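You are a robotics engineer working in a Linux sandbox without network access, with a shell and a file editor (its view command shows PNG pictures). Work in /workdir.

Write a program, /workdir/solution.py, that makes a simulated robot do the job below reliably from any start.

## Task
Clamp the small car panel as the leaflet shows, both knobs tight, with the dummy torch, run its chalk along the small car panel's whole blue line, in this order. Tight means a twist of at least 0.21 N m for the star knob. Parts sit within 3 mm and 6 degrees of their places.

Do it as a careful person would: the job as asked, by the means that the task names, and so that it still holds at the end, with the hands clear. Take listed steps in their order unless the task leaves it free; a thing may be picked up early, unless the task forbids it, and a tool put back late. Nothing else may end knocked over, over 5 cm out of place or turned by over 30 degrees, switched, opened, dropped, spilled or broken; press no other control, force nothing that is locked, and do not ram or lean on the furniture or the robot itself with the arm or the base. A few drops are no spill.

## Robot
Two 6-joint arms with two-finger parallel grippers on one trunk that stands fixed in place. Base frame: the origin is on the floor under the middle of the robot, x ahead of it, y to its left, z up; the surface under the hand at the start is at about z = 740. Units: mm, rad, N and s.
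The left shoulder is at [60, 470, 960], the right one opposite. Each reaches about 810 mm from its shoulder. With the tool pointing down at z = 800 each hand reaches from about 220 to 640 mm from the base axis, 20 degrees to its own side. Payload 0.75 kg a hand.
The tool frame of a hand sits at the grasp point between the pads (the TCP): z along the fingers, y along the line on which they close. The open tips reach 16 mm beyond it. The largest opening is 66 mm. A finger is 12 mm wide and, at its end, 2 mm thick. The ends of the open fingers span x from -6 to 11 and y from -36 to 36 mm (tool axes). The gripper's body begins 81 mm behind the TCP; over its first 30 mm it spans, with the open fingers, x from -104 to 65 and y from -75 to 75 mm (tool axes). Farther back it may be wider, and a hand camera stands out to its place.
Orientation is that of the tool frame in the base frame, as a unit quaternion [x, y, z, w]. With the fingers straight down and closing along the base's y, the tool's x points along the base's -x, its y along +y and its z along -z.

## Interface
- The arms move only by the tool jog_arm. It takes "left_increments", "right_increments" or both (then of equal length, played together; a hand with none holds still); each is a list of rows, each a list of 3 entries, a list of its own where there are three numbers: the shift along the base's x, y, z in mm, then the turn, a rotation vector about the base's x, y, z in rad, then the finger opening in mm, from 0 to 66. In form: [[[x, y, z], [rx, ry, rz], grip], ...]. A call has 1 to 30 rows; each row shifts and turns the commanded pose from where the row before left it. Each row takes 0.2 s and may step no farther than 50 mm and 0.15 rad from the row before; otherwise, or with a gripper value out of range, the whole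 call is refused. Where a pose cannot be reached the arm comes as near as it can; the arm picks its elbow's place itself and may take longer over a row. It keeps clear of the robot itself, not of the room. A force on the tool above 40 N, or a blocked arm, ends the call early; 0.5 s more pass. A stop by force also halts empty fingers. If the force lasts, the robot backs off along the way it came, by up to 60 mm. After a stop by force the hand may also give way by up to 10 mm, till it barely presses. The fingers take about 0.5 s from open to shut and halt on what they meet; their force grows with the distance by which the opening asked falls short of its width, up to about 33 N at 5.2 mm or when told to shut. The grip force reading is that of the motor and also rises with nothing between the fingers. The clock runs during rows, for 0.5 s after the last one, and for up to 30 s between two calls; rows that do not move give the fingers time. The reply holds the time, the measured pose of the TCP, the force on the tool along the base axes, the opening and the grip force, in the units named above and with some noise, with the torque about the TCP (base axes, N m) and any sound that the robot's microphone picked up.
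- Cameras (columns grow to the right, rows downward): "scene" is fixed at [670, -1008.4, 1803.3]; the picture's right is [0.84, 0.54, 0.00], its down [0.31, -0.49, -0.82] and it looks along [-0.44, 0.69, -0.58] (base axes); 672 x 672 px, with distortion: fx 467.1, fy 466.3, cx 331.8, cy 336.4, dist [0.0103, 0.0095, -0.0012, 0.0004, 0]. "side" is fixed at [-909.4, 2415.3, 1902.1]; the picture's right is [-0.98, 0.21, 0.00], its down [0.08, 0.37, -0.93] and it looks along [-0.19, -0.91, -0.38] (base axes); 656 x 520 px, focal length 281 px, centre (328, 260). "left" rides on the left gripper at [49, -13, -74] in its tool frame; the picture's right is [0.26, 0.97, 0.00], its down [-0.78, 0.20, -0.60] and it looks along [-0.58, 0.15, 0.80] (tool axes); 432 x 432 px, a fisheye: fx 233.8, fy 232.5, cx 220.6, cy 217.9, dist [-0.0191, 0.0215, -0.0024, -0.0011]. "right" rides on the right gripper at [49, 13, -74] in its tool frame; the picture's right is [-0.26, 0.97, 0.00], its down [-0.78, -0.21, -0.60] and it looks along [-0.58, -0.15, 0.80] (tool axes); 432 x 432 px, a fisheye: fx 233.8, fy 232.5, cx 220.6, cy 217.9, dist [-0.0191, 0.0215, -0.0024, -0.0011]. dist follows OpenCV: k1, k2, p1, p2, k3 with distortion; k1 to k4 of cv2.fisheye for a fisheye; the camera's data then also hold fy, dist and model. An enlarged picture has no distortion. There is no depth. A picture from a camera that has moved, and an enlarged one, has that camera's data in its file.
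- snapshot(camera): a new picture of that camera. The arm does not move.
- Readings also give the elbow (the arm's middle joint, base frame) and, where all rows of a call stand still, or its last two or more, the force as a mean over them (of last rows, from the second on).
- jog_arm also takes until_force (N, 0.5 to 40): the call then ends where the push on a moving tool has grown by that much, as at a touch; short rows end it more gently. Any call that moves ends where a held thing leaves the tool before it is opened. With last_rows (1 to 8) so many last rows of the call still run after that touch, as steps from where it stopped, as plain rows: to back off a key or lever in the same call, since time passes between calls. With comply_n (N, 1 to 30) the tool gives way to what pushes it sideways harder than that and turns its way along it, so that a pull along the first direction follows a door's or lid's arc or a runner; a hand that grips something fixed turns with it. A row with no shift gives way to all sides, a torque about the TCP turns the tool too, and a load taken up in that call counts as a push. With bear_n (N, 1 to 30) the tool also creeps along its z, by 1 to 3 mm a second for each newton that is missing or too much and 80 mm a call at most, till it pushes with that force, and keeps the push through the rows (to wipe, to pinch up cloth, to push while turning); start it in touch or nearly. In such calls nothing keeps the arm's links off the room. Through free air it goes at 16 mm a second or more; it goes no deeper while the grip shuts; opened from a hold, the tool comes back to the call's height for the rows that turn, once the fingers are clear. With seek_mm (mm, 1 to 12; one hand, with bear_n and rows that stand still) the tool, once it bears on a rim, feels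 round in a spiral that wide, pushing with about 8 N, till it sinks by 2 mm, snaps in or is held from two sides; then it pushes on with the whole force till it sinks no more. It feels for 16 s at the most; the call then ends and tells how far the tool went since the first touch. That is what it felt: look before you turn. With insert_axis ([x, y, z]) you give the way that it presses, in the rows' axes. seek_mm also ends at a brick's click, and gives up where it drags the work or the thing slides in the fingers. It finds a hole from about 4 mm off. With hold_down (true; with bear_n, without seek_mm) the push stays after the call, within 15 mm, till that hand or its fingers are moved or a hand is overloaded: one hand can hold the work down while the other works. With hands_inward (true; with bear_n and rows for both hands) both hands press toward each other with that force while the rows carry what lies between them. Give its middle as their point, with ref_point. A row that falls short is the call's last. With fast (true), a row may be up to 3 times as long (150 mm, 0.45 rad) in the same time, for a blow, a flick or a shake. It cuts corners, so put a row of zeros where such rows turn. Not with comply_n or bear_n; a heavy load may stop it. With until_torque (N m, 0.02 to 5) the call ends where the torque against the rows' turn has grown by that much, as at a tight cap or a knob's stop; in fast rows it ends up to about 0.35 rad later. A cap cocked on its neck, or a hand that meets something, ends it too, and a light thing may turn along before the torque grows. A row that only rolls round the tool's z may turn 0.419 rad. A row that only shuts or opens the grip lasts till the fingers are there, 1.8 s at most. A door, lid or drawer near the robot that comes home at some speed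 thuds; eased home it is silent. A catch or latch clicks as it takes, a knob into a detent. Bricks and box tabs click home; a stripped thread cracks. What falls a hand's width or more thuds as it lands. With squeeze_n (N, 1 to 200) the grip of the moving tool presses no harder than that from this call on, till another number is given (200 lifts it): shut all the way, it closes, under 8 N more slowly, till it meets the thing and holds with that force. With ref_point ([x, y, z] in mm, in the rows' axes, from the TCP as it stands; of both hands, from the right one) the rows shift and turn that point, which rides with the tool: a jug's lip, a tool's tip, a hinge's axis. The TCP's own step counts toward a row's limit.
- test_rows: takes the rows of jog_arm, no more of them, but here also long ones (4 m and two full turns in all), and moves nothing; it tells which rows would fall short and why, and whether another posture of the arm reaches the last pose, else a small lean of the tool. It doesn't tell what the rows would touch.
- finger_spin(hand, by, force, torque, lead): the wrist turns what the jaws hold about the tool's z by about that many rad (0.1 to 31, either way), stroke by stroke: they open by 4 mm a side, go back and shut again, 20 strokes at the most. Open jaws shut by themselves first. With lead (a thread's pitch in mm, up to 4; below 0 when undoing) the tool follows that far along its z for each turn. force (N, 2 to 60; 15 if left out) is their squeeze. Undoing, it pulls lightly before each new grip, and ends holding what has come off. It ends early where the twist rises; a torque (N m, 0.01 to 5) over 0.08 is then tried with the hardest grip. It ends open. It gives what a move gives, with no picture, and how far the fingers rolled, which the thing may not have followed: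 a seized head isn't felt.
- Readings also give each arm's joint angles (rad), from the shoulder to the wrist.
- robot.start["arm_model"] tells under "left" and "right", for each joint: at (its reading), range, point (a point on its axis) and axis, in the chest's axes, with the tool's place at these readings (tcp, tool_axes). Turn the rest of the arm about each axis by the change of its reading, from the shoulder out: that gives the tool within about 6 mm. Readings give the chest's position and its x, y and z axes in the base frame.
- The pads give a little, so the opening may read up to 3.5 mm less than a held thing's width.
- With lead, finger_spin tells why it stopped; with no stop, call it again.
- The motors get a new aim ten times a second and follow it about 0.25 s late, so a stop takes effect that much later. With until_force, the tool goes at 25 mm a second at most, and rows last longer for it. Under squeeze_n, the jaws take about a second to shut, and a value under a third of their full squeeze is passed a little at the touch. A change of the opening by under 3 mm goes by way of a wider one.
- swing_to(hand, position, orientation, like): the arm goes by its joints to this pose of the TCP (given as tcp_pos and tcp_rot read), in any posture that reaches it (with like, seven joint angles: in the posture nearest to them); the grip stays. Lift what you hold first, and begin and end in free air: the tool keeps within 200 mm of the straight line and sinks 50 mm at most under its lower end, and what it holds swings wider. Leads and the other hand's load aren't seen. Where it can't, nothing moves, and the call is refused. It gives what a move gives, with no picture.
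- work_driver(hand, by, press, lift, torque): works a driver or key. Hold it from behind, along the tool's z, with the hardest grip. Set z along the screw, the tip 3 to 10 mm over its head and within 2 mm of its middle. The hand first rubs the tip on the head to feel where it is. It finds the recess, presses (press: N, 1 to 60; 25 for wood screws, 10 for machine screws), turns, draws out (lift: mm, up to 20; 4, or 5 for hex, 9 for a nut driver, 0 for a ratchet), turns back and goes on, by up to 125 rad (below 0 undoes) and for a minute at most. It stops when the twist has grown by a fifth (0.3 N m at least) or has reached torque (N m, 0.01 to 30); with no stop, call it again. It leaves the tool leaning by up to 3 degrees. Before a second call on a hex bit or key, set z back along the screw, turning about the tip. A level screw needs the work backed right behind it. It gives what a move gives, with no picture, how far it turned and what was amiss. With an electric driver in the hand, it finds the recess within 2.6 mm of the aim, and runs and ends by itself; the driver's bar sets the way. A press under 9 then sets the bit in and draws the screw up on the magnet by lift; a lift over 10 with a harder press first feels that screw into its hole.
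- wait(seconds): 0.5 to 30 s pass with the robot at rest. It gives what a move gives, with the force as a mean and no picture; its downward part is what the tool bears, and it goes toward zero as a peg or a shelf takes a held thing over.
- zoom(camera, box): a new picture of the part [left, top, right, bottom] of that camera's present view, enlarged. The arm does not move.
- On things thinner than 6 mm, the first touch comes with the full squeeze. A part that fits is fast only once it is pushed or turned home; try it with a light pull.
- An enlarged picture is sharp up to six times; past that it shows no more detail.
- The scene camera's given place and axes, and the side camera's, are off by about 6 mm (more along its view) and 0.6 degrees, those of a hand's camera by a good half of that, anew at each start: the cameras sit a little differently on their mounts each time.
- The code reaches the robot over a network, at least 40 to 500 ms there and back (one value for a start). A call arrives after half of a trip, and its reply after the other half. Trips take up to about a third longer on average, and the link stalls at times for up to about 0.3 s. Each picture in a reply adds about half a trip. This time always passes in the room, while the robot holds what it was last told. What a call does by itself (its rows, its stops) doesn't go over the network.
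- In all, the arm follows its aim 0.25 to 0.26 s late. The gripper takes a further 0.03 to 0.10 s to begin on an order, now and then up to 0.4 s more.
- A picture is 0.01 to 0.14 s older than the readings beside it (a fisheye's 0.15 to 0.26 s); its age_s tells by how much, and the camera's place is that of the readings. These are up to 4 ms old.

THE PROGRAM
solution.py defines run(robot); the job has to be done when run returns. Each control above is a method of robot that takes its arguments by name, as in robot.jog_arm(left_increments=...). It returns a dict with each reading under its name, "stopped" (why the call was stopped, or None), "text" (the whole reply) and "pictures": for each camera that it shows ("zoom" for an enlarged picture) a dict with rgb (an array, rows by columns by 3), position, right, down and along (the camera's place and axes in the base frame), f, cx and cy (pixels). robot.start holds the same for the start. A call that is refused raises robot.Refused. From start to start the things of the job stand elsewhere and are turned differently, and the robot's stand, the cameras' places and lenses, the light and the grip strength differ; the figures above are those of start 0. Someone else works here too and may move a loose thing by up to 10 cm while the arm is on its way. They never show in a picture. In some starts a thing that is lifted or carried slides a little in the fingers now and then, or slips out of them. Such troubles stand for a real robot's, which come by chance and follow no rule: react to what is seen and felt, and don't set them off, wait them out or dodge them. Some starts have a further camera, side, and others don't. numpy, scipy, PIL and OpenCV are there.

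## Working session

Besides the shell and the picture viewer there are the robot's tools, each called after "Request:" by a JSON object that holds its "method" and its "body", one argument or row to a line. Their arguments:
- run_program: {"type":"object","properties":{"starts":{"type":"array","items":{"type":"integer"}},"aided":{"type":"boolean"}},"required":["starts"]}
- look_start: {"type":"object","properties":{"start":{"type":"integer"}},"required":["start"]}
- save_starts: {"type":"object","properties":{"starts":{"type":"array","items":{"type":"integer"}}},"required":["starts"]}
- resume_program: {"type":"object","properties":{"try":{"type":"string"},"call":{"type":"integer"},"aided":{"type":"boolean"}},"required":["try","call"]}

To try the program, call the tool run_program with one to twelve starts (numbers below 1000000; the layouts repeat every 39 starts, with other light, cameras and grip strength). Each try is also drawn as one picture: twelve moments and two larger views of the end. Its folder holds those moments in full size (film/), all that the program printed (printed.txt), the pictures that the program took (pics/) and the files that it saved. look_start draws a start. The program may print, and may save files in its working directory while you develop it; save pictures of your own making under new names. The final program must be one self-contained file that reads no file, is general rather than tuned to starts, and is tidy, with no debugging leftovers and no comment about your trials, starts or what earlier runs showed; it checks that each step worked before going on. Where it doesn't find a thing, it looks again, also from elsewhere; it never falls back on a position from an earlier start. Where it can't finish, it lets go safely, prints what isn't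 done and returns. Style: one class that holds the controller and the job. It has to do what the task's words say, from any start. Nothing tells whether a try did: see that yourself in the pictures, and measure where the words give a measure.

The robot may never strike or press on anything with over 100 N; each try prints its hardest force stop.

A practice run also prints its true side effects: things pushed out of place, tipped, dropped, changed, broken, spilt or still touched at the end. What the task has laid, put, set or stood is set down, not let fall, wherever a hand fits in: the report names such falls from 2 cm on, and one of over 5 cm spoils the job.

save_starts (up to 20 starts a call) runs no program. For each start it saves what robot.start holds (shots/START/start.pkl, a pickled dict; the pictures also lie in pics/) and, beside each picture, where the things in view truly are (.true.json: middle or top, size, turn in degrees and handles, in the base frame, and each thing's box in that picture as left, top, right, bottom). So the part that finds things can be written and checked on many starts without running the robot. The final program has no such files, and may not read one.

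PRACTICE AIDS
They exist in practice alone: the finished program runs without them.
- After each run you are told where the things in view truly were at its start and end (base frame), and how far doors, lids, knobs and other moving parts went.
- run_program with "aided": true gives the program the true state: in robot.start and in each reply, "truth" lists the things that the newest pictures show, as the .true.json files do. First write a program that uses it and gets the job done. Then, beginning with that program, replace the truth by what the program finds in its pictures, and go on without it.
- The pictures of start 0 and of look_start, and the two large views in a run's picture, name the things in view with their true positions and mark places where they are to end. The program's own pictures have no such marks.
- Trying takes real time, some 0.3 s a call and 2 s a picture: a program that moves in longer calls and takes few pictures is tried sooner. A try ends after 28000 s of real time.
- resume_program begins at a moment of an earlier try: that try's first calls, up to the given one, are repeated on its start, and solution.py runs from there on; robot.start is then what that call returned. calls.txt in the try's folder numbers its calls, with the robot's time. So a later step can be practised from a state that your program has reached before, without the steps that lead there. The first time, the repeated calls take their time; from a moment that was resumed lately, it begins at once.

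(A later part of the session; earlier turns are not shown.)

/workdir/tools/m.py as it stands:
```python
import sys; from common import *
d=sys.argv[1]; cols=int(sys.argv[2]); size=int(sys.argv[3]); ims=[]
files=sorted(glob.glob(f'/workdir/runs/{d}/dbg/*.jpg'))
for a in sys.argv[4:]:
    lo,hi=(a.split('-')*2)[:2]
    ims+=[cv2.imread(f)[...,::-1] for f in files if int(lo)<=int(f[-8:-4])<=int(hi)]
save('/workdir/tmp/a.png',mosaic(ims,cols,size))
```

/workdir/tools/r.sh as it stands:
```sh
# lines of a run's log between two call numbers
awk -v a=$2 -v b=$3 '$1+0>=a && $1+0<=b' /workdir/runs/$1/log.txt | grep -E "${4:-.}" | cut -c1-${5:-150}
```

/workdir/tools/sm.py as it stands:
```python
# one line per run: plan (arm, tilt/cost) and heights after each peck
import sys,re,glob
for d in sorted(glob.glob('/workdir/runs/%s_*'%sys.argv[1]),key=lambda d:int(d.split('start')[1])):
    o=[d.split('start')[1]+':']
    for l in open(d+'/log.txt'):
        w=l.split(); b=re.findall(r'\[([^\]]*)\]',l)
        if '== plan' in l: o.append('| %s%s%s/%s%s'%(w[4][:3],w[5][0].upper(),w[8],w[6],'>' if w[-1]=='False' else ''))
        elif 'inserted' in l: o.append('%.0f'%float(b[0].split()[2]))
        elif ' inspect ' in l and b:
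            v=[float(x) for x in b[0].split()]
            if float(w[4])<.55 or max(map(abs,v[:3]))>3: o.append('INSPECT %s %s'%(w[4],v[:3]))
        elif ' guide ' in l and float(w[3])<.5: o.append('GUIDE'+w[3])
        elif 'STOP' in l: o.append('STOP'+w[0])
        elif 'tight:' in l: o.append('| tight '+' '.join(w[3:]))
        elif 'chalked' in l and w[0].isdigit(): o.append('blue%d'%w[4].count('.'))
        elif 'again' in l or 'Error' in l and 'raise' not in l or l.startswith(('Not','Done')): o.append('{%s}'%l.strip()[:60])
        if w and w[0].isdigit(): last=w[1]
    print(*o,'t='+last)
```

```bash
cd /workdir/tools; python3 sm.py 035 | grep -E '^(5|8|13|18):' | cut -c1-1800; for s in 5 8 13 18; do grep -E "^Not|TROUBLE|Error" ../runs/035_start$s/log.txt | cut -c1-230 | head -8; echo; done
```

```text
5: | raiL36/1.2 58 52 1 | raiL-32/3.9> | raiR18/0.0 52 38 39 38 38 {the rail would not go home; trying again} | raiR23/0.0 51 39 38 38 38 {the rail would not go home; trying again} | raiR27/0.1 52 0 | pinR5/2.5 15 0 | pinL54/10.2> | pinL18/5.0 14 0 | panL50/3.1 STOP[489] {the panel left the fingers; trying again} | panL50/3.2 10 -0 | strR27/0.1 30 0 | strR14/5.1> | strL45/2.6 30 -0 | colR23/0.2 18 -1 | colR23/5.0> {the collar left the fingers; trying again} | colR18/3.7> | colL50/1.2 18 0 | knoR23/0.0 2 -1 | knoR23/2.9> | knoL41/0.4 3 -1 | tight left 0.34 thread -0.2 | tight right 0.35 thread -0.4 | chaR32/0.5 50 0 blue0 t=2332
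8: | raiL-27/1.9 STOP[89] {the rail left the fingers; trying again} INSPECT 0.73 [0.1, -2.4, 3.3] | raiL14/7.5> | raiR54/5.0 52 28 33 29 30 31 32 32 30 31 30 STOP[226] {the rail would not go home; trying again} STOP[227] STOP[228] {the rail left the fingers; trying again} {Not done, as a rail is nowhere to be seen: mount every rail;} t=456
13: | raiL14/0.3 52 38 4 | raiL9/3.2> | raiR41/0.7 52 -0 | pinL5/2.9 14 0 | pinL18/7.7> | pinR18/5.2 13 2 | panL45/0.7 9 -0 | strR18/2.7> | strL27/0.2 27 15 -1 | strR18/24.9> | strR45/2.5 28 -1 | colL32/0.2 22 22 18 -1 | colR45/1.2 24 24 20 0 | knoR41/0.4 3 -0 | knoR18/2.6> | knoL27/0.1 3 -1 | tight left 0.39 thread -0.4 | tight right 0.38 thread -0.2 | chaR32/0.9 49 3 blue0 t=1748
18: | raiL27/0.8 52 0 | raiL9/4.8> | raiL54/2.2 52 2 | pinR0/2.2 14 0 | pinL54/15.4 14 3 {Not done, as no hand can bring the panel to its place: mount} t=488
489 758 TROUBLE stopped in row 18 (left hand): the arm was blocked; the commanded pose is now the measured one

89 159 TROUBLE stopped in row 1 (left hand): the held thing left the tool; the commanded pose is now the measured one
226 331 TROUBLE stopped in row 9 (right hand): the force on the tool passed its limit at 40 N (the readings are from after the stop); the commanded pose is now the measured one
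227 333 TROUBLE stopped in row 4 (right hand): the force on the tool passed its limit at 40 N (the readings are from after the stop); the commanded pose is now the measured one
Not done, as a rail is nowhere to be seen: mount every rail; mount every pin; mount every panel; mount every strap; mount every collar; mount every knob; tighten both knobs; chalk the blue line


Not done, as no hand can bring the panel to its place: mount every panel; mount every strap; mount every collar; mount every knob; tighten both knobs; chalk the blue line
```

```bash
cd /workdir/runs; for s in 0 7 2 3; do echo "== $s"; grep -E "DROP|FOUND|RECOVERED|FAILED|again" 035_start$s/log.txt | sed -e 's/\.0//g' | cut -c1-110; done
```

```text
== 0
79 147 DROP knob 0.91 [ 546.8 -119.2  852.3]
91 163 FOUND knob 3 [ 546.  -277.6  756.1] 3.12 [([543, -283, 756], [33, 33, 23], 180), ([582, -387, 752], [33
120 205 FOUND knob 2 [ 463.4 -404.   758. ] 1.57 [([461, -410, 756], [33, 33, 23], 90), ([582, -387, 752], [33
151 246 RECOVERED knob
169 267 DROP knob 0.32 [ 581.8 -294.9  913.5]
173 272 FOUND knob 1 [ 513.  -194.3  757.9] 0.82 [([473, -293, 756], [33, 33, 23], 0), ([512, -201, 759], [33,
203 314 RECOVERED knob
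220 338 DROP collar 0.76 [ 493.6 -142.3  844.9]
232 354 FOUND collar 0 [ 441.9 -164.8  741.6] 04 [([441, -170, 744], [22, 22, 8], 180), ([511, -417, 744], [22
257 384 RECOVERED collar
273 402 DROP collar 0.11 [ 529.5 -379.2  929.4]
277 407 FOUND collar 0 [ 529.7 -381.1  742.3] 06 [([322, -250, 744], [22, 22, 8], 179), ([511, -417, 744], [22
the collar left the fingers ; trying again
298 435 FOUND collar 0 [ 441.5 -389.3  742.4] 06 [([322, -250, 744], [22, 22, 8], 179), ([511, -417, 744], [22
323 465 RECOVERED collar
345 496 DROP pin 0.95 [487.3 106.6 899.7]
349 498 FOUND pin 0 [493.2 102.9 774. ] 01 [([411, 263, 763], [10, 10, 36], 0), ([335, 198, 763], [10, 10, 36]
349 498 RECOVERED pin
369 523 DROP pin 0.83 [502.1 -25.5 912.6]
    try: j.empty_hands(); again(); j.trace('RECOVERED',kind); return
  File "solution.py", line 32, in again
377 540 FAILED pin not found near clue
396 571 DROP strap 0.9 [531.3  87.1 877.3]
    try: j.empty_hands(); again(); j.trace('RECOVERED',kind); return
  File "solution.py", line 32, in again
409 600 FAILED strap not found near clue
429 632 DROP strap 0.68 [ 504.1 -171.3  867.4]
438 648 FOUND strap 0 [ 500.9 -180.6  756.3] 02 [([396, -266, 751], [24, 83, 12], 0), ([315, 37, 746], [24, 83
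464 680 RECOVERED strap
484 709 DROP torch 0.89 [507.1 -32.4 916.9]
488 714 FOUND torch 1 [334.9 291.6 759.1] 1.57 [([582, -319, 810], [25, 25, 130], 1)]
the torch is not where it was ; trying again
    try: j.empty_hands(); again(); j.trace('RECOVERED',kind); return
  File "solution.py", line 32, in again
499 744 FAILED torch not found near clue
515 767 DROP rail 0.98 [506.4 104.2 857.9]
    try: j.empty_hands(); again(); j.trace('RECOVERED',kind); return
  File "solution.py", line 32, in again
528 797 FAILED rail not found near clue
544 821 DROP rail 0.75 [396.5 140.1 860.3]
548 828 FOUND rail 0 [388.8 142.1 759.5] 0.15 [([409, 393, 756], [30, 178, 22], 0), ([408, 318, 756], [30, 178
579 871 RECOVERED rail
602 904 DROP panel 0.75 [523.4  84.3 876.1]
    try: j.empty_hands(); again(); j.trace('RECOVERED',kind); return
  File "solution.py", line 32, in again
610 923 FAILED panel not found near clue
== 7
61 134 FAILED knob no hand can bring the knob to its place
79 160 DROP knob 0.6 [ 601.6 -155.5  880.7]
83 165 FOUND knob 0 [ 555.2 -185.3  752.5] 05 [([665, -66, 751], [33, 33, 23], 0), ([551, -184, 756], [33, 33,
111 205 RECOVERED knob
129 234 DROP collar 0.97 [554.6 138.6 878.4]
    try: j.empty_hands(); again(); j.trace('RECOVERED',kind); return
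  File "solution.py", line 32, in again
145 265 FAILED collar not found near clue
153 281 FOUND collar 0 [ 300.1 -420.1  740.8] 08 [([495, 85, 759], [22, 22, 8], 0), ([296, -418, 744], [22, 22
180 316 RECOVERED collar
202 349 DROP pin 0.94 [486.5 145.5 898.3]
    try: j.empty_hands(); again(); j.trace('RECOVERED',kind); return
  File "solution.py", line 32, in again
218 380 FAILED pin not found near clue
238 408 DROP pin 0.28 [608.6 387.9 907.7]
244 420 FOUND pin 1 [637.  435.9 749.9] 1.57 [([634, 437, 750], [10, 10, 36], 90)]
272 468 FOUND pin 1 [349.2   7.7 744.3] 1.57 [([472, 181, 760], [10, 10, 36], 90), ([346, 11, 745], [10, 10, 3
304 523 RECOVERED pin
321 548 DROP strap 0.83 [337.2 -51.  805.3]
325 553 FOUND strap 0 [333.5 -49.5 744.4] 01 [([400, -280, 751], [24, 83, 12], 0), ([329, -47, 746], [24, 83, 
356 597 RECOVERED strap
376 628 DROP strap 0.8 [388.6   3.3 832. ]
380 634 FOUND strap 0 [388.7   5.4 751.4] 02 [([383, 7, 760], [24, 83, 12], 3), ([332, -20, 746], [24, 83, 12]
409 680 RECOVERED strap
431 715 DROP torch 0.75 [524.3 -41.4 909.6]
    try: j.empty_hands(); again(); j.trace('RECOVERED',kind); return
  File "solution.py", line 32, in again
439 735 FAILED torch not found near clue
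458 767 DROP rail 0.96 [512.  154.6 856.1]
    try: j.empty_hands(); again(); j.trace('RECOVERED',kind); return
  File "solution.py", line 32, in again
471 800 FAILED rail not found near clue
488 828 DROP rail 0.74 [491.4 148.2 888.2]
    try: j.empty_hands(); again(); j.trace('RECOVERED',kind); return
  File "solution.py", line 32, in again
496 849 FAILED rail not found near clue
516 881 DROP panel 0.87 [516.8  83.9 878. ]
    try: j.empty_hands(); again(); j.trace('RECOVERED',kind); return
  File "solution.py", line 32, in again
530 914 FAILED panel not found near clue
== 2
387 607 DROP knob 0.82 [540.6  97.7 868.3]
399 627 FOUND knob 3 [558.1 222.7 755.7] 34 [([557, 223, 760], [33, 33, 23], 165), ([488, -225, 756], [33, 33,
431 679 FOUND knob 2 [332.8 101.1 753.2] 1.57 [([333, 104, 756], [33, 33, 23], 90), ([488, -225, 756], [33, 33
464 732 RECOVERED knob
484 764 DROP knob 0.34 [ 514.4 -170.   855.5]
    try: j.empty_hands(); again(); j.trace('RECOVERED',kind); return
  File "solution.py", line 32, in again
492 786 FAILED knob not found near clue
507 814 DROP collar 0.95 [343.  -39.6 826.1]
511 820 FOUND collar 0 [343.6 -39.9 741.4] 09 [([564, -210, 749], [22, 22, 8], 0), ([342, -37, 744], [22, 22, 
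539 859 RECOVERED collar
556 886 DROP collar 0.17 [ 565.2 -184.3  847.5]
560 893 FOUND collar 0 [ 562.3 -184.6  747.3] 06 [([563, -179, 749], [22, 22, 8], 0), ([337, -91, 744], [22, 2
588 933 RECOVERED collar
607 964 DROP strap 0.9 [390.  -71.  806.8]
611 970 FOUND strap 0 [391.2 -72.2 744.4] 01 [([645, -275, 746], [24, 83, 12], 0), ([391, -68, 746], [24, 83, 
641 1018 RECOVERED strap
    try: j.empty_hands(); again(); j.trace('RECOVERED',kind); return
  File "solution.py", line 32, in again
669 1072 FAILED strap not found near clue
688 1103 DROP knob 0.8 [531.3 -39.2 874.3]
702 1129 FOUND knob 0 [547.6 -80.7 785.1] 01 [([547, -76, 788], [33, 33, 23], 0), ([508, -124, 759], [33, 33, 
730 1173 RECOVERED knob
749 1206 DROP collar 0.76 [542.2  69.8 881.1]
    try: j.empty_hands(); again(); j.trace('RECOVERED',kind); return
  File "solution.py", line 32, in again
757 1223 FAILED collar not found near clue
775 1253 DROP collar 0.32 [409.3 -32.3 847.2]
779 1259 FOUND collar 0 [401.6 -34.  741.5] 08 [([401, -30, 744], [22, 22, 8], 0), ([559, 143, 781], [22, 22, 
808 1299 RECOVERED collar
828 1330 DROP torch 0.91 [519.4   1.9 913.6]
    try: j.empty_hands(); again(); j.trace('RECOVERED',kind); return
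  File "solution.py", line 32, in again
836 1352 FAILED torch not found near clue
== 3
368 562 DROP knob 0.77 [521.2 120.6 848.5]
    try: j.empty_hands(); again(); j.trace('RECOVERED',kind); return
  File "solution.py", line 32, in again
384 596 FAILED knob not found near clue
404 629 DROP knob 0.29 [ 412.2 -175.   848.2]
408 636 FOUND knob 3 [ 363.  -159.6  754. ] 3.11 [([522, 122, 788], [33, 33, 23], 0), ([366, -160, 756], [33, 
440 690 FOUND knob 2 [ 407.7 -403.8  758.8] 1.58 [([522, 122, 788], [33, 33, 23], 0), ([408, -401, 756], [33, 
472 738 RECOVERED knob
479 753 FOUND collar 0 [ 501.7 -346.2  743.4] 06 [([343, -373, 744], [22, 22, 8], 0), ([503, -344, 749], [22, 
508 796 RECOVERED collar
526 824 DROP collar 0.74 [ 524.8 -148.3  842.3]
530 830 FOUND collar 0 [ 523.3 -146.8  746.2] 05 [([526, -146, 744], [22, 22, 8], 0), ([340, 36, 744], [22, 22
556 867 RECOVERED collar
575 900 DROP strap 0.9 [541.2 -72.9 871.7]
    try: j.empty_hands(); again(); j.trace('RECOVERED',kind); return
  File "solution.py", line 32, in again
588 930 FAILED strap not found near clue
594 942 FOUND strap 0 [ 378.7 -119.5  746.1] 0 [([556, -74, 788], [24, 83, 12], 82), ([382, -119, 746], [24, 8
620 981 FOUND strap 0 [335.1 -78.2 745.8] 0 [([556, -74, 788], [24, 83, 12], 82), ([338, -77, 746], [24, 83, 1
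649 1023 RECOVERED strap
668 1054 DROP knob 0.77 [ 540.9 -101.2  888.8]
682 1077 FOUND knob 3 [ 409.8 -142.3  749.9] 3.13 [([523, 122, 788], [33, 33, 23], 0), ([412, -140, 751], [33,
    try: j.empty_hands(); again(); j.trace('RECOVERED',kind); return
  File "solution.py", line 37, in again
682 1077 FAILED knob no hand can bring the knob to its place
702 1111 DROP collar 0.86 [535.9 111.9 875.6]
    try: j.empty_hands(); again(); j.trace('RECOVERED',kind); return
  File "solution.py", line 32, in again
718 1142 FAILED collar not found near clue
737 1173 DROP collar 0.48 [ 516.1 -284.9  912.7]
741 1178 FOUND collar 0 [ 515.1 -292.7  746.6] 06 [([517, -291, 749], [22, 22, 8], 0), ([561, 81, 759], [22, 2
768 1218 RECOVERED collar
773 1226 FOUND torch 0 [ 577.6 -299.4  809. ] 01 [([581, -303, 810], [25, 25, 130], 6)]
820 1286 RECOVERED torch
```

```bash
cd /workdir/tools; grep -n "== plan" ../runs/035_start5/log.txt | head -12 | cut -c1-160; sh r.sh 035_start5 165 215 . 150 | head -90
```

```text
16:61 138 == plan rail left 1.2 tilt 36 [0.0, -0.0, 0.0] [429.1 289.  745. ] 0 [535.4  40.5 755. ] True
74:119 213 == plan rail left 3.9 tilt -32 [-0.0, -0.0, -0.0] [427.1 364.2 744.8] 0 [ 322. -134.  740.] False
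99:149 260 == plan rail right 0.0 tilt 18 [-0.0, 0.0, 0.0] [ 321.9 -135.3  738.5] 0 [ 543.8 -163.3  755. ] True
174:223 384 == plan rail right 0.0 tilt 23 [0.0, 0.0, 0.0] [ 322.5 -133.7  739.3] 0 [ 543.8 -163.3  755. ] True
250:297 499 == plan rail right 0.1 tilt 27 [-0.0, 0.0, 0.0] [ 320.6 -135.1  739.4] 0 [ 543.8 -163.3  755. ] True
302:350 566 == plan pin right 2.5 tilt 5 [0.0, -0.0, 0.0] [369.6   7.9 740. ] 0 [ 529.6 -163.9  755. ] True
340:392 619 == plan pin left 10.2 tilt 54 [-0.0, 0.0, -0.0] [771.  247.6 739.6] 0 [364.  62. 740.] False
364:424 671 == plan pin left 5.0 tilt 18 [0.0, 0.0, 0.0] [366.2  61.9 739.3] 0 [521.2  39.9 755. ] True
403:467 726 == plan panel left 3.1 tilt 50 [-0.0, -0.0, 0.0] [577.  298.5 744.8] 0 [525.4 -62.  775. ] True
431:495 774 == plan panel left 3.2 tilt 50 [-0.0, -0.0, 0.0] [605.1 176.8 763. ] 0 [525.4 -62.  775. ] True
474:538 830 == plan strap right 0.1 tilt 27 [-0.0, 0.0, 0.0] [ 370.8 -124.1  738.7] 0 [ 590.2 -161.4  777. ] True
517:585 898 == plan strap right 5.1 tilt 14 [-0.0, 0.0, 0.0] [ 444.5 -336.6  744.5] 0 [364. -64. 740.] False
166 288 held rail 0.83 [ 0.1 -0.2 -0.1 -0.   0.1 -0.1] w 29.7 3
166 288 route 2.6 5 [ 321. -131.  870.] [ 573. -206.  871.] [ 573. -206.  859.]
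169 294 held rail 0.79 [ 0.2 -0.2 -0.1 -0.1  0.1 -0.2] w 29.7 2
169 294 guide 0.62 47 [-1.1  0.3 -0.6] jig 0.68 [ 1.1 -0.2  0.2]
171 299   hover [-1.  -0.6 -1.4] [0. 0. 0.] [-0.1  0.1  0.1]
171 299   lower [ -1.   -0.6 -13.4] [0. 0.] [ 0.5  0.5 -1.2]
172 300   lower [ 1.  -1.2 -9.3] [-0.4 -2.4] [ 1.1 -1.6 -1.6]
173 301   lower [ 1.5 -1.  -8.6] [-0.4 -1.3] [-1.8  0.1 -1.6]
174 302   lower [ 0.2  0.5 -5.6] [-0.3 -2.1] [-1.9 -0.7 -1.7]
175 303   lower [-0.   1.  -5.6] [ 2. -0.] [-3.4  0.9  0.4]
176 304   lower [-0.   0.8 -3.4] [ 0.2 -0.8] [-2.  -0.4 -1.4]
177 305   lower [-0.4  0.5 -3. ] [0.7 0.7] [-2.3  0.  -0.8]
178 306   lower [-0.3  0.3 -2.1] [0.5 0.9] [-2.2  0.1 -0.9]
179 307   lower [-0.4  0.3 -0.6] [0.8 0.8] [-3.3 -0.1 -0.5]
180 307 held rail 0.76 [ 0.1 -0.2  0.1 -0.1 -0.1 -0.2] w 29.7 2
180 307 inserted rail [-0.   0.7 52.4] [ 0.4 -0.3 -0.2] entry 57.8 peck
180 307   lower [ -0.3   0.2 -56.4] [0. 0.] [-3.3 -0.1 -0.5]
181 309   lower [ -0.4   0.2 -51.9] [ 0.8 -0.5] [-1.9  0.   0.3]
182 310   lower [ -0.3  -0.1 -49.1] [0.3 0.5] [-0.4 -0.1 -0.2]
183 311   lower [ -0.3  -0.1 -42.9] [-0.2 -1.5] [-1.   0.2 -0.6]
184 312   lower [ -0.5  -0.3 -42.5] [4.5 2.1] [-3.8 -1.   4. ]
185 316   lower [  0.1  -0.7 -40.5] [2.4 0.1] [-3.4  0.   1.9]
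186 317   lower [  0.2  -0.7 -40.2] [4.7 3.8] [-5.1  1.1  4.2]
187 320   lower [  0.2  -0.7 -38.3] [8.  1.9] [-6.2  0.5  7.5]
188 323   lower [  0.1  -0.6 -38.3] [7.6 1.8] [-6.9  0.3  7.1]
189 323 held rail 0.78 [-0.  -0.2 -0.3  0.1 -5.2  0.2] w 29.8 1
189 323 inserted rail [-0.1  0.8 38.5] [ 5.6 -0.3 -0.4] entry 57.8 slide
191 327   hover [0.2 0.3 1. ] [0. 0. 0.] [-0.   0.1  0.1]
191 327   lower [  0.2   0.3 -44.5] [0. 0.] [ 1.7 -0.1 -1.3]
192 328   lower [ -0.2   0.1 -43.2] [1.2 2.5] [ 0.3 -1.4 -0.1]
193 329   lower [  0.2   0.  -40.9] [3.9 4.1] [-3.3 -1.   2.6]
194 332   lower [  0.7  -0.5 -38.6] [4.  2.2] [-4.3 -1.   2.7]
195 336   lower [  0.7  -0.6 -38.3] [4.8 2. ] [-4.3  0.   3.5]
196 336 held rail 0.81 [ -0.1  -0.2  -0.5   0.1 -10.9   0.1] w 29.8 0
196 336 inserted rail [-0.3  0.6 38.8] [5.4 0.1 0.3] entry 57.8 slide
198 339   hover [ 0.3 -0.2  3.1] [0. 0. 0.] [-0.1 -0.1  0.3]
198 339   lower [  0.3  -0.2 -42.7] [0. 0.] [ 1.9 -0.3 -1.6]
199 340   lower [  0.2  -0.1 -42.1] [5.  3.3] [-0.6  0.9  3.4]
200 343   lower [  0.6  -0.5 -39.6] [3.5 0.7] [-0.1 -0.4  1.9]
201 344   lower [  0.6  -0.5 -39.4] [4.8 4.5] [-0.1 -0.3  3.2]
202 348   lower [  0.7  -0.5 -38.6] [4.6 3.7] [-6.5 -0.1  3. ]
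203 348 held rail 0.79 [ -0.3  -0.2  -0.5   0.1 -16.1   0.2] w 29.8 3
203 348 inserted rail [-0.2  0.5 38.4] [ 5.3  0.2 -0.2] entry 57.8 slide
205 351   hover [0.2 0.1 0.2] [0. 0. 0.] [-0.2 -0.   0.1]
205 351   lower [  0.2   0.1 -45.2] [0. 0.] [ 0.4  0.2 -1.6]
206 352   lower [  0.   -0.2 -42.8] [0.6 1.4] [-1.2 -0.3 -1. ]
207 354   lower [  0.1   0.1 -41.8] [5.9 4.4] [-3.6  0.8  4.3]
208 357   lower [  0.6  -0.2 -38.5] [5.6 1.1] [-2.7 -0.8  4. ]
209 358   lower [  0.6  -0.2 -38.5] [7.5 5.1] [-0.8  0.   5.9]
210 361   lower [  0.6  -0.1 -38.1] [8.7 4.6] [-5.  -0.5  7.1]
211 361 held rail 0.79 [ -0.4  -0.2  -0.5   0.1 -21.7   0.4] w 29.8 1
211 361 inserted rail [ 0.3  0.8 38.4] [ 6.   0.3 -0.2] entry 57.8 slide
212 365 route 3.1 6 [ 554. -162.  870.] [ 322. -124.  870.] [ 322. -124.  788.]
214 371 held rail 0.82 [ -0.3  -0.2  -0.6   0.1 -21.1   0.4] w 29.8 1
```

```bash
cd /workdir/tools; sh r.sh 035_start8 76 96 'inserted|held|TROUBLE|inspect|guide|lower' 130 | tail -22; echo; sh r.sh 035_start8 140 180 'inserted|held|TROUBLE|inspect|guide|lower|hover|plan' 130 | tail -52;  sh r.sh 035_start8 219 229 . 130
```

```text
76 137   lower [-1.   0.1 -1.5] [-1.2  0.8] [-2.4 -0.7  0.6]
77 138   lower [0.7 0.1 1.2] [ 0.7 -0.5] [-4.9 -0.5  2.5]
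80 142 held rail 0.83 [-0.3  0.1  0.7 -0.  -0.5  0.1] w 29.8 2
84 153 held rail 0.78 [-1.9  0.1  3.3  0.1 -1.5 -0.2] w 29.8 3
84 153 guide 0.8 43 [-0.8  0.4 -0.2] jig 0.86 [ 0.5  0.1 -0.1]
86 156   lower [  0.9   0.1 -14.6] [0. 0.] [ 0.3 -0.4 -1.2]
87 157   lower [  0.7   0.6 -11.2] [ 0.7 -2.1] [ 2.  -0.8 -0.5]
88 157   lower [ -0.7   0.6 -10.3] [ 2.9 -1.2] [-1.4  1.   1.7]
89 159 TROUBLE stopped in row 1 (left hand): the held thing left the tool; the commanded pose is now the measured one
90 159 inspect rail 0.87 [ 1.8 -1.8  1.7 -1.1 -6.9 -0.7]
94 170 inspect rail 0.73 [ 0.1 -2.4  3.3 -0.3 -2.6 -1.2]

142 236 held rail 0.66 [ 0.3 -0.3 -0.4 -0.1  1.3 -0. ] w 29.6 0
142 236 guide 0.5 37 [ 0.3  0.6 -0.2] jig 0.73 [-0.6  0.3  0.9]
144 238   hover [ 0.1 -1.7 -1. ] [0. 0. 0.] [-1.2 -0.1  0.1]
145 240   hover [-0.1 -0.   0.3] [ 0.1 -1.6 -0.9] [-1.1 -0.2  0.2]
145 240   lower [ -0.1  -0.  -11.7] [0. 0.] [-7.   0.2  0.4]
146 241   lower [ -0.6   0.2 -12.5] [-1.9  2.3] [-3.1  0.6 -1.5]
147 241   lower [ -0.5   0.1 -11.5] [-0.3  2.8] [-4.   0.1  0.1]
148 242   lower [ 0.5 -0.7 -9. ] [-2.2  1.9] [-4.3  0.9 -1.8]
149 243   lower [-0.7 -0.3 -8.8] [0.7 2.2] [-3.2  0.2  0.1]
150 244   lower [ 0.1  0.1 -6.1] [-0.2  0.1] [-7.7 -0.7 -0.1]
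151 244   lower [ 0.1  0.5 -5.8] [0.2 1.3] [-6.2 -0.8  0.2]
152 245   lower [-0.6  0.2 -5.6] [0.1 2.5] [-2.4  0.2  0.2]
153 246   lower [-0.5  0.4 -5.6] [1.  3.8] [-5.6 -0.   1.2]
154 247   lower [-0.5  0.4 -5.5] [0.8 5.2] [-4.8 -0.9  1. ]
155 248   lower [ 0.2  1.1 -1.7] [-1.1  2.9] [-1.2 -1.1 -1. ]
156 248   lower [ 0.3  1.  -0.6] [-0.4  3.3] [-2.2 -0.6 -0.2]
157 248 held rail 0.66 [ 0.8 -0.4 -0.4 -0.1  3.  -0.1] w 29.6 0
157 248 inserted rail [-0.8 -0.1 52. ] [ 1.9 -0.5 -0.1] entry 57.8 peck
157 248   lower [  0.3   0.3 -56. ] [0. 0.] [-2.2 -0.6 -0.2]
158 250   lower [  0.2   0.4 -51.5] [ 0.  -0.4] [-4.1 -0.9 -0.2]
159 250   lower [  0.1   0.1 -48.6] [0.7 0.7] [-0.4 -0.8  0.5]
160 251   lower [  0.4   0.4 -45.1] [0.6 1.2] [-1.2 -1.3  0.4]
161 252   lower [  0.3   0.4 -41.6] [0.4 1.8] [-2.3 -0.6  0.2]
162 253   lower [  0.1   0.2 -38.1] [0.8 1.9] [-0.9 -0.7  0.8]
163 254   lower [  0.2   0.1 -35. ] [0.9 2.6] [-3.6 -2.2  1.1]
164 254   lower [  0.    0.2 -33.6] [2.4 5.2] [-3.5 -1.2  2.6]
165 255   lower [ -0.6   0.8 -32.1] [5.3 7.7] [-6.2 -0.2  5.5]
166 258   lower [ -0.9   0.9 -31.9] [7.4 7.4] [-4.6  2.2  7.6]
167 258 held rail 0.69 [-1.9 -1.5  3.8  0.8  3.8  0.6] w 29.6 5
167 258 inserted rail [-1.3 -6.1 27.8] [ 2.4 -0.6 -1.2] entry 57.8 slide
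169 261   hover [-0.8  2.8  0.9] [ 0.1 -1.6 -0.9] [-1.2 -0.2  0.2]
170 262   hover [-0.7  2.9  0.7] [-0.6  1.  -0. ] [-1.5  0.   0.2]
171 263   hover [-0.6  2.9 -1.9] [-1.   2.7  0.4] [-1.3  0.3  0.1]
172 265   hover [-0.7  2.9 -1.9] [-1.3  3.9 -0.4] [-1.4  0.2  0.3]
173 266   hover [-0.5  2.8 -2.1] [-1.5  5.  -1.2] [-1.4  0.2  0.2]
174 268   hover [-0.5  2.8 -2.2] [-1.7  6.1 -2. ] [-1.4  0.2  0.3]
175 269   hover [-0.6  2.7 -2.3] [-1.9  7.2 -2.9] [-1.6  0.3  0.6]
175 269   lower [ -0.6   2.7 -37.1] [0. 0.] [-0.9 -3.  -0.2]
176 270   lower [ -0.7   2.8 -37.1] [0.1 4. ] [ 1.9 -2.8 -0.1]
177 271   lower [ -0.9   2.7 -35.4] [2.7 6.3] [ 0.8 -3.4  2.5]
178 272   lower [ -1.    3.3 -32.9] [3.8 7.8] [-4.8 -3.6  3.6]
179 274   lower [ -1.4   3.4 -32.5] [5.6 7.3] [ 0.4 -2.8  5.4]
180 274 held rail 0.61 [-2.8  0.2 -3.4 -1.   1.  -0.7] w 29.6 5
180 274 inserted rail [ 0.1 -1.4 32.9] [-4.1 -1.4  1.2] entry 57.8 slide
219 322 held rail 0.64 [-1.3 -1.8  0.1  0.9  2.9  0.7] w 29.6 3
219 322 inserted rail [-1.7 -1.9 30.8] [-0.9 -1.7 -1.7] entry 57.8 slide
221 324   hover [0.7 1.1 2.4] [-2.2  8.3 -3.8] [-1.3  0.2  0.4]
221 324   lower [  0.7   1.1 -35.3] [0. 0.] [-0.2 -3.7 -3.6]
222 325   lower [  0.6   1.1 -35.3] [3.8 4. ] [-4.  -2.4  0.2]
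223 328   lower [  0.7   1.2 -35.2] [3.  3.8] [ 0.7 -2.5 -0.6]
224 329   lower [  0.7   1.2 -35.2] [5.1 7.8] [-2.3 -2.9  1.5]
225 329 held rail 0.6 [-0.2  0.1  0.4 -1.   3.5 -0.7] w 29.6 1
225 329 inserted rail [-0.3 -1.  30.1] [ 0.3 -1.1  1.6] entry 57.8 slide
226 331 TROUBLE stopped in row 9 (right hand): the force on the tool passed its limit at 40 N (the readings are from after the sto
226 331 route 2.6 5 [566. -23. 870.] [ 290. -470. 1042.] [ 290. -470. 1030.]
227 333 TROUBLE stopped in row 4 (right hand): the force on the tool passed its limit at 40 N (the readings are from after the sto
228 334 route 19.2 36 [ 438. -253.  963.] [ 355. -397.  972.] [ 532. -456.  784.]
```

```bash
cd /workdir/tools; sh r.sh 035_start8 118 142 'held|plan|gripped|locate' 170 | tail -8; python3 m.py 035_start8 3 480 139-142 157 167 180
```

```text
120 203 == plan rail right 5.0 tilt 54 [0.0, 0.0, 0.0] [433.1 145.7 739.1] 0 [622.8 -22.8 754.4] True
125 215 locate rail 0.74 [ 0.7  1.4 -0.3  0.7 -0.6  0.2]
129 219 locate rail 0.7 [-0.2 -0.   0.7  0.1  0.  -0. ]
136 225 gripped 29.6 [-0.4 -0.3 -0.4]
138 227 held rail 0.63 [-0.3 -0.4 -0.1 -0.1  0.1 -0.1] w 29.6 0
142 236 held rail 0.66 [ 0.3 -0.3 -0.4 -0.1  1.3 -0. ] w 29.6 0
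```

View /workdir/tmp/a.png

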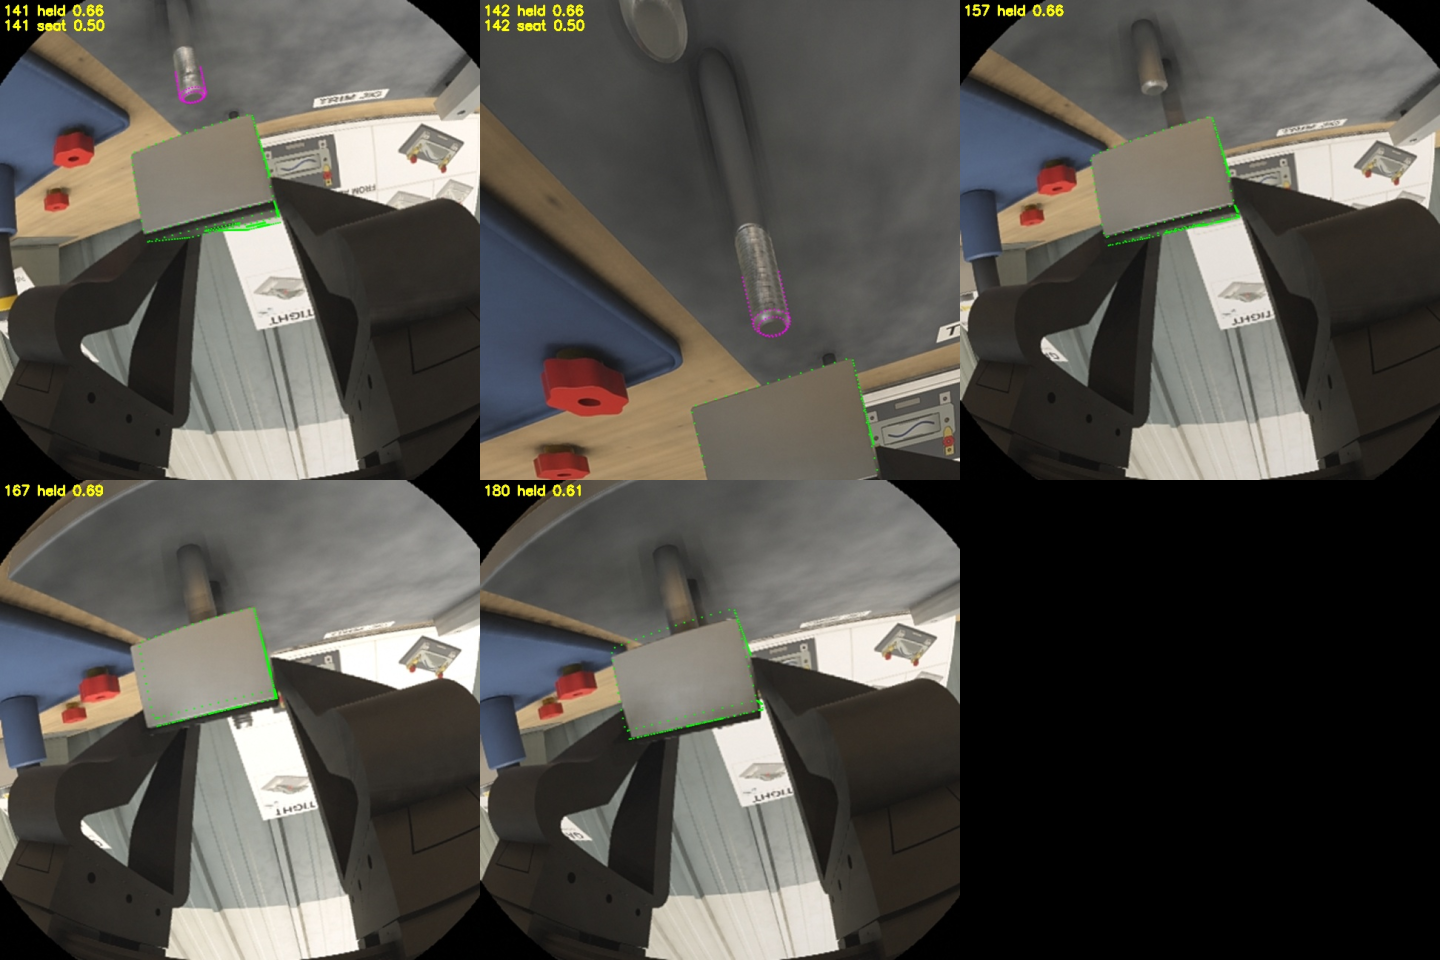

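```bash
cd /workdir/tools; cat > slip.py <<'E'
import re,glob,sys,numpy as np
tot=0;n=0
for f in sorted(sum([glob.glob('/workdir/runs/%s_*/log.txt'%r) for r in sys.argv[1:]],[])):
    last=None;t0=None;touched=False
    for l in open(f):
        w=l.split()
        if ' gripped ' in l: t0=float(w[1]); last=np.zeros(6); touched=False; n+=1; width=w[3]; k=0
        elif t0 is not None and len(w)>2 and w[2]=='held':
            v=np.array(re.findall(r'\[([^\]]*)\]',l)[0].split(),float); k+=1
            if k<=2 and (np.linalg.norm((v-last)[[0,2]])>2 or abs(v-last)[4]>6): print(f.split('/')[3],w[0],'slide',w[3],'check',k,'dt',float(w[1])-t0,(v-last).round(1),w[4])
            last=v
        elif 'DROP' in l: t0=None
        elif t0 is not None and 'STOP' in l and 'left the tool' in l: print(f.split('/')[3],'OUT',l[:45],'dt',tl-t0); t0=None
        elif 'stroke plan' in l: t0=None
        if w and w[0].isdigit(): tl=float(w[1])
print(n,'picks')
E
python3 slip.py 029 030 031 035 | head -50; sh r.sh 035_start5 484 500 'held|route|TROUBLE|search|plan|grip' 170;  sh r.sh 035_start5 720 790 'held|TROUBLE|search|plan|grip|locate' 150 | head -14; grep -B9 "collar left" ../runs/035_start{5,0}/log.txt | grep -v -E "search|route" | cut -d- -f2- | cut -c1-130 | head -40
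```

```text
029_start1 169 slide rail check 1 dt 2.0 [ 1.9  0.9  1.5 -0.4 -7.1  0.3] 0.56
029_start1 172 slide rail check 2 dt 9.0 [-1.7  0.6 -1.3  6.9  6.9 -0.7] 0.75
029_start1 238 slide pin check 1 dt 2.0 [-1.3 -1.3  2.5 -5.3  2.5  0.3] 0.72
029_start1 240 slide pin check 2 dt 7.0 [ 1.4  1.3 -2.6  3.3 -2.8 -0.3] 0.69
029_start1 273 slide pin check 1 dt 1.0 [-0.4  0.1  2.3  0.3  1.7  0. ] 0.69
029_start1 276 slide pin check 2 dt 7.0 [ 0.6 -0.2 -2.7  0.6 -2.  -0. ] 0.73
029_start15 187 slide pin check 2 dt 8.0 [ 1.2 -0.2 -1.9  0.6  2.   0. ] 0.58
029_start15 221 slide pin check 1 dt 2.0 [ 0.9  0.5 -1.9  0.6 -1.5  0. ] 0.64
029_start15 224 slide pin check 2 dt 7.0 [-1.3  0.   2.3 -0.7  1.3 -0. ] 0.8
029_start15 256 slide panel check 1 dt 2.0 [ 0.1  2.  -2.8  4.5 -0.1  0.1] 0.76
029_start15 OUT    [257] STOP jog_arm stopped in row 19 (left dt 2.0
029_start15 276 slide panel check 1 dt 2.0 [ 5.1  9.5 -4.8  7.1 -5.9  1.2] 0.79
029_start15 278 slide panel check 2 dt 8.0 [-1.4 -9.3  2.4 -2.5  0.6  1.1] 0.28
029_start15 OUT    [426] STOP jog_arm stopped in row 9 (right dt 2.0
029_start15 451 slide collar check 2 dt 13.0 [ 1.2  0.4 -2.2  1.2  1.2 -0. ] 0.79
029_start17 119 slide rail check 1 dt 2.0 [ 0.  -1.2  2.5 -7.7  0.6 -0.3] 0.85
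029_start17 122 slide rail check 2 dt 8.0 [ 0.1  1.3 -2.6  7.7 -1.3  0.2] 0.86
029_start4 80 slide rail check 2 dt 6.0 [-0.4 -0.3 -4.3 -1.3  0.  -0.1] 0.82
029_start4 159 slide rail check 1 dt 2.0 [ 2.   1.1 -0.5 -0.9 -3.6  0.1] 0.73
029_start4 162 slide rail check 2 dt 7.0 [-2.2 -0.7 -4.1  1.6  3.2  0.1] 0.77
029_start5 77 slide rail check 1 dt 2.0 [ 2.   1.1 -0.9  3.2 -0.1  0.1] 0.71
029_start5 80 slide rail check 2 dt 7.0 [-2.  -1.4  0.9 -4.6  0.2  0. ] 0.77
029_start5 189 slide pin check 1 dt 2.0 [-0.3 -1.2  2.1  2.1 -2.7  0. ] 0.67
029_start5 192 slide pin check 2 dt 7.0 [ 0.8  1.6 -3.4 -2.   3.5 -0. ] 0.75
029_start5 223 slide pin check 1 dt 2.0 [ 3.9  0.9  0.4  3.4 -6.2  0. ] 0.77
029_start5 226 slide pin check 2 dt 11.0 [-3.2 -0.4 -0.9 -1.8  3.6 -0. ] 0.78
029_start5 252 slide pin check 1 dt 2.0 [ 1.2  1.9 -2.1  1.7 -0.3  0. ] 0.68
029_start7 224 slide pin check 2 dt 12.0 [ 0.   0.  -3.3  0.8 -0.3  0. ] 0.72
029_start7 260 slide pin check 1 dt 2.0 [ 1.5  1.6 -1.4 -0.5 -0.3 -0. ] 0.66
029_start7 264 slide pin check 2 dt 12.0 [-1.6 -1.4  1.4  1.2  1.9  0. ] 0.75
029_start7 455 slide collar check 2 dt 9.0 [-1.1 -1.5  2.1 -1.9  1.3  0. ] 0.77
029_start7 492 slide collar check 1 dt 2.0 [ 0.5  3.  -4.6  7.  -2.9  0.2] 0.6
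029_start7 496 slide collar check 2 dt 16.0 [  0.3  -3.5   7.6 -11.7   6.9  -0.2] 0.63
029_start8 146 slide rail check 1 dt 1.0 [-1.1  0.7  2.4 -0.5  8.1 -0.2] 0.64
029_start8 150 slide rail check 2 dt 10.0 [ 0.8 -0.8 -2.8  0.6 -7.9  0. ] 0.69
031_start13 OUT    [151] STOP jog_arm stopped in row 9 (right dt 2.0
031_start13 422 slide strap check 2 dt 9.0 [ 1.1  0.   2.2 -0.2  0.1 -0.2] 0.65
031_start13 720 slide collar check 1 dt 2.0 [-1.4 -0.6  1.   1.   7.   0.7] 0.65
031_start13 724 slide collar check 2 dt 10.0 [ 1.1  0.2 -2.4  0.2  4.2  0.2] 0.81
031_start15 127 slide rail check 2 dt 8.0 [ 0.7  0.   2.1 -0.1  0.9 -0.2] 0.75
031_start15 249 slide pin check 2 dt 6.0 [ 2.4  0.   2.2 -0.2  0.7  0.1] 0.85
031_start15 368 slide strap check 2 dt 11.0 [ 1.4 -0.1  3.5 -0.1  0.9 -0.3] 0.67
031_start15 476 slide collar check 1 dt 2.0 [-1.  -0.1 -2.2  0.3  3.3  0. ] 0.52
031_start15 505 slide collar check 1 dt 2.0 [-1.5  0.4  2.3 -0.1 -1.3  0.1] 0.74
031_start17 922 slide collar check 1 dt 2.0 [ 2.1 -0.2 -3.1  0.2  1.5  0. ] 0.66
031_start17 949 slide collar check 1 dt 1.0 [-2.6  0.4  2.3 -0.8 -1.   0.6] 0.75
031_start17 OUT    [950] STOP jog_arm stopped in row 10 (left dt 1.0
031_start17 1128 slide knob check 2 dt 11.0 [-1.1  0.5  1.7  5.5 -0.5  8. ] 0.72
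031_start4 159 slide rail check 2 dt 8.0 [ 1.4 -0.1  4.4  0.  -0.2 -0.1] 0.74
031_start4 OUT    [635] STOP jog_arm stopped in row 30 (righ dt 2.0
486 751 gripped 51.9 [-0.2 -0.3  0.2]
488 753 held panel 0.81 [-0.2  0.1  0.7  0.1  4.8 -0.6] w 51.9 0
488 753 route 3.1 6 [575. 329. 895.] [524. -31. 895.] [524. -31. 846.]
489 758 TROUBLE stopped in row 18 (left hand): the arm was blocked; the commanded pose is now the measured one
489 758 route 0.6 1 [617. 144. 885.] [ 290.  470. 1042.] [ 290.  470. 1030.]
491 764 route 0.6 1 [ 292.  472. 1030.] [578. 160. 942.] [578. 160. 930.]
493 768 search panel
493 768 route 0.6 1 [573. 160. 924.] [600. 218. 942.] [600. 218. 930.]
495 774 search panel ([605.0, 177.0], 0, 0.91)
495 774 == plan panel left 3.2 tilt 50 [-0.0, -0.0, 0.0] [605.1 176.8 763. ] 0 [525.4 -62.  775. ] True
495 774 route 0.6 1 [601. 220. 934.] [602. 209. 881.] [602. 209. 869.]
722 1101 search collar ([626.0, -102.0], 0, 0.46)
724 1106 search collar
726 1113 search collar
739 1139 search collar ([505.0, -402.0], 0, 0.85) ([552.0, -648.0], 0, 0.41) ([682.0, -640.0], 0, 0.4) ([614.0, 78.0], 0, 0.41)
739 1139 == plan collar right 3.7 tilt 18 [-0.0, 0.0, 0.0] [ 504.5 -401.9  742.6] 0 [364. -22. 740.] False
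743 1149 locate collar 0.78 [-0.3  1.8  0.2 -0.4  1.6 -0. ]
749 1156 locate collar 0.73 [-0.  -0.3  0.6 -0.3 -0.  -0. ]
754 1163 gripped 20.6 [ 0.4 -0.4 -0.6]
756 1165 held collar 0.74 [-0.7 -0.4 -0.1  0.6 -1.7 -0.2] w 20.6 0
759 1174 held collar 0.65 [-0.1 -0.3 -0.9  0.2 -1.2 -0.1] w 20.6 4
768 1186 == plan collar left 1.2 tilt 50 [-0.0, 0.0, 0.0] [365.4 -21.3 739.8] 0 [583.4  42.5 789. ] True
774 1199 locate collar 0.74 [-0.6 -0.4 -0.1  0.3 -0.   0. ]
780 1206 locate collar 0.76 [-0.1  0.2 -0.1  0.2 -0.2  0. ]
784 1212 gripped 20.9 [0.8 1.1 0.3]
710 1077   hover [-1.4 -0.4 -0.8] [0. 0. 0.] [-0.3  0.2  0.1]
713 1078 locate collar 0.78 [-0.3 -0.   0.1  0.1 -0.1  0. ]
713 1078   lower [ -2.2  -0.3 -11.2] [0. 0.] [-3.3 -1.1  0.6]
714 1080   lower [-0.8  0.5 -8.3] [1.  1.2] [-2.7 -1.1  1.6]
715 1081   lower [-0.3  0.  -4.7] [1.5 1.6] [-2.  -0.7  2.1]
716 1082   lower [-0.3 -0.4 -0.5] [1.2 1.4] [-2.5 -0.4  1.8]
717 1088 gripped 25.1 [1.  0.8 0.3]
719 1091 held collar 0.64 [-1.5  1.9  0.2 -0.3 -1.   0.1] w 24.5 2
../runs/035_start5/log.txt:the collar left the fingers; trying again
-
759 1174 held collar 0.65 [-0.1 -0.3 -0.9  0.2 -1.2 -0.1] w 20.6 4
761 1177   hover [-1.4 -2.9 -0.3] [0. 0. 0.] [-0.4 -0.2 -0.1]
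761 1177   lower [ -1.4  -2.9 -13.3] [0. 0.] [-5.3  0.2  0.7]
762 1178   lower [ -1.6  -0.6 -10.5] [1.  0.2] [-5.7  0.1  1.7]
763 1179   lower [-1.1  0.2 -8.2] [0.4 0.9] [-3.2 -0.2  1.1]
764 1180   lower [-0.8  0.7 -6.5] [-0.1  2.2] [-1.  -0.1  0.8]
765 1181   lower [-0.7  0.6 -3.8] [2.  2.4] [-1.9 -0.3  2.8]
766 1182   lower [-1.2  0.9 -3.8] [4.9 5.4] [-4.2  0.4  5.7]
0.0, 0.0, 0.0] [365.4 -21.3 739.8] 0 [583.4  42.5 789. ] True
-
213 328 locate collar 0.76 [-0.5  0.5  1.3  0.5  0.8  0. ]
213 328   lower [-1.5  0.4 -9.9] [0. 0.] [-1.6  0.2  1.3]
214 329   lower [-1.4  0.1 -6.3] [0.3 0.5] [-0.3 -0.3  1.6]
215 330   lower [ 1.4 -0.5 -1.3] [ 0.3 -0.5] [-1.6  0.2  1.6]
216 331   lower [ 1.7 -0.6 -0.4] [ 0.  -0.1] [-1.8  0.   1.5]
217 332 gripped 19.4 [-0.   0.7  0.3]
219 334 held collar 0.67 [-0.9 -0.4  1.1  0.4 -1.1 -0.2] w 19.4 0
220 338 DROP collar 0.76 [ 493.6 -142.3  844.9]
../runs/035_start0/log.txt:the collar left the fingers
-
266 393 locate collar 0.73 [-1.  -1.   1.7 -0.5  1.2 -0. ]
266 393   lower [-1.5 -0.4 -8.4] [0. 0.] [-4.  -0.2  1.3]
267 394   lower [-1.4 -0.4 -5.4] [-0.3  1. ] [-3.6 -0.7  1. ]
268 395   lower [-1.2 -0.2 -1.9] [0.3 1.6] [-2.3 -1.   1.6]
269 396   lower [ 0.6 -0.3  0.7] [0.1 0.4] [-3.4 -0.2  1.4]
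270 397 gripped 19.6 [-0.3 -0.8 -1.1]
272 399 held collar 0.73 [-1.3 -0.4  0.8  0.3 -2.1 -0.1] w 19.6 3
273 402 DROP collar 0.11 [ 529.5 -379.2  929.4]
../runs/035_start0/log.txt:the collar left the fingers
-
```

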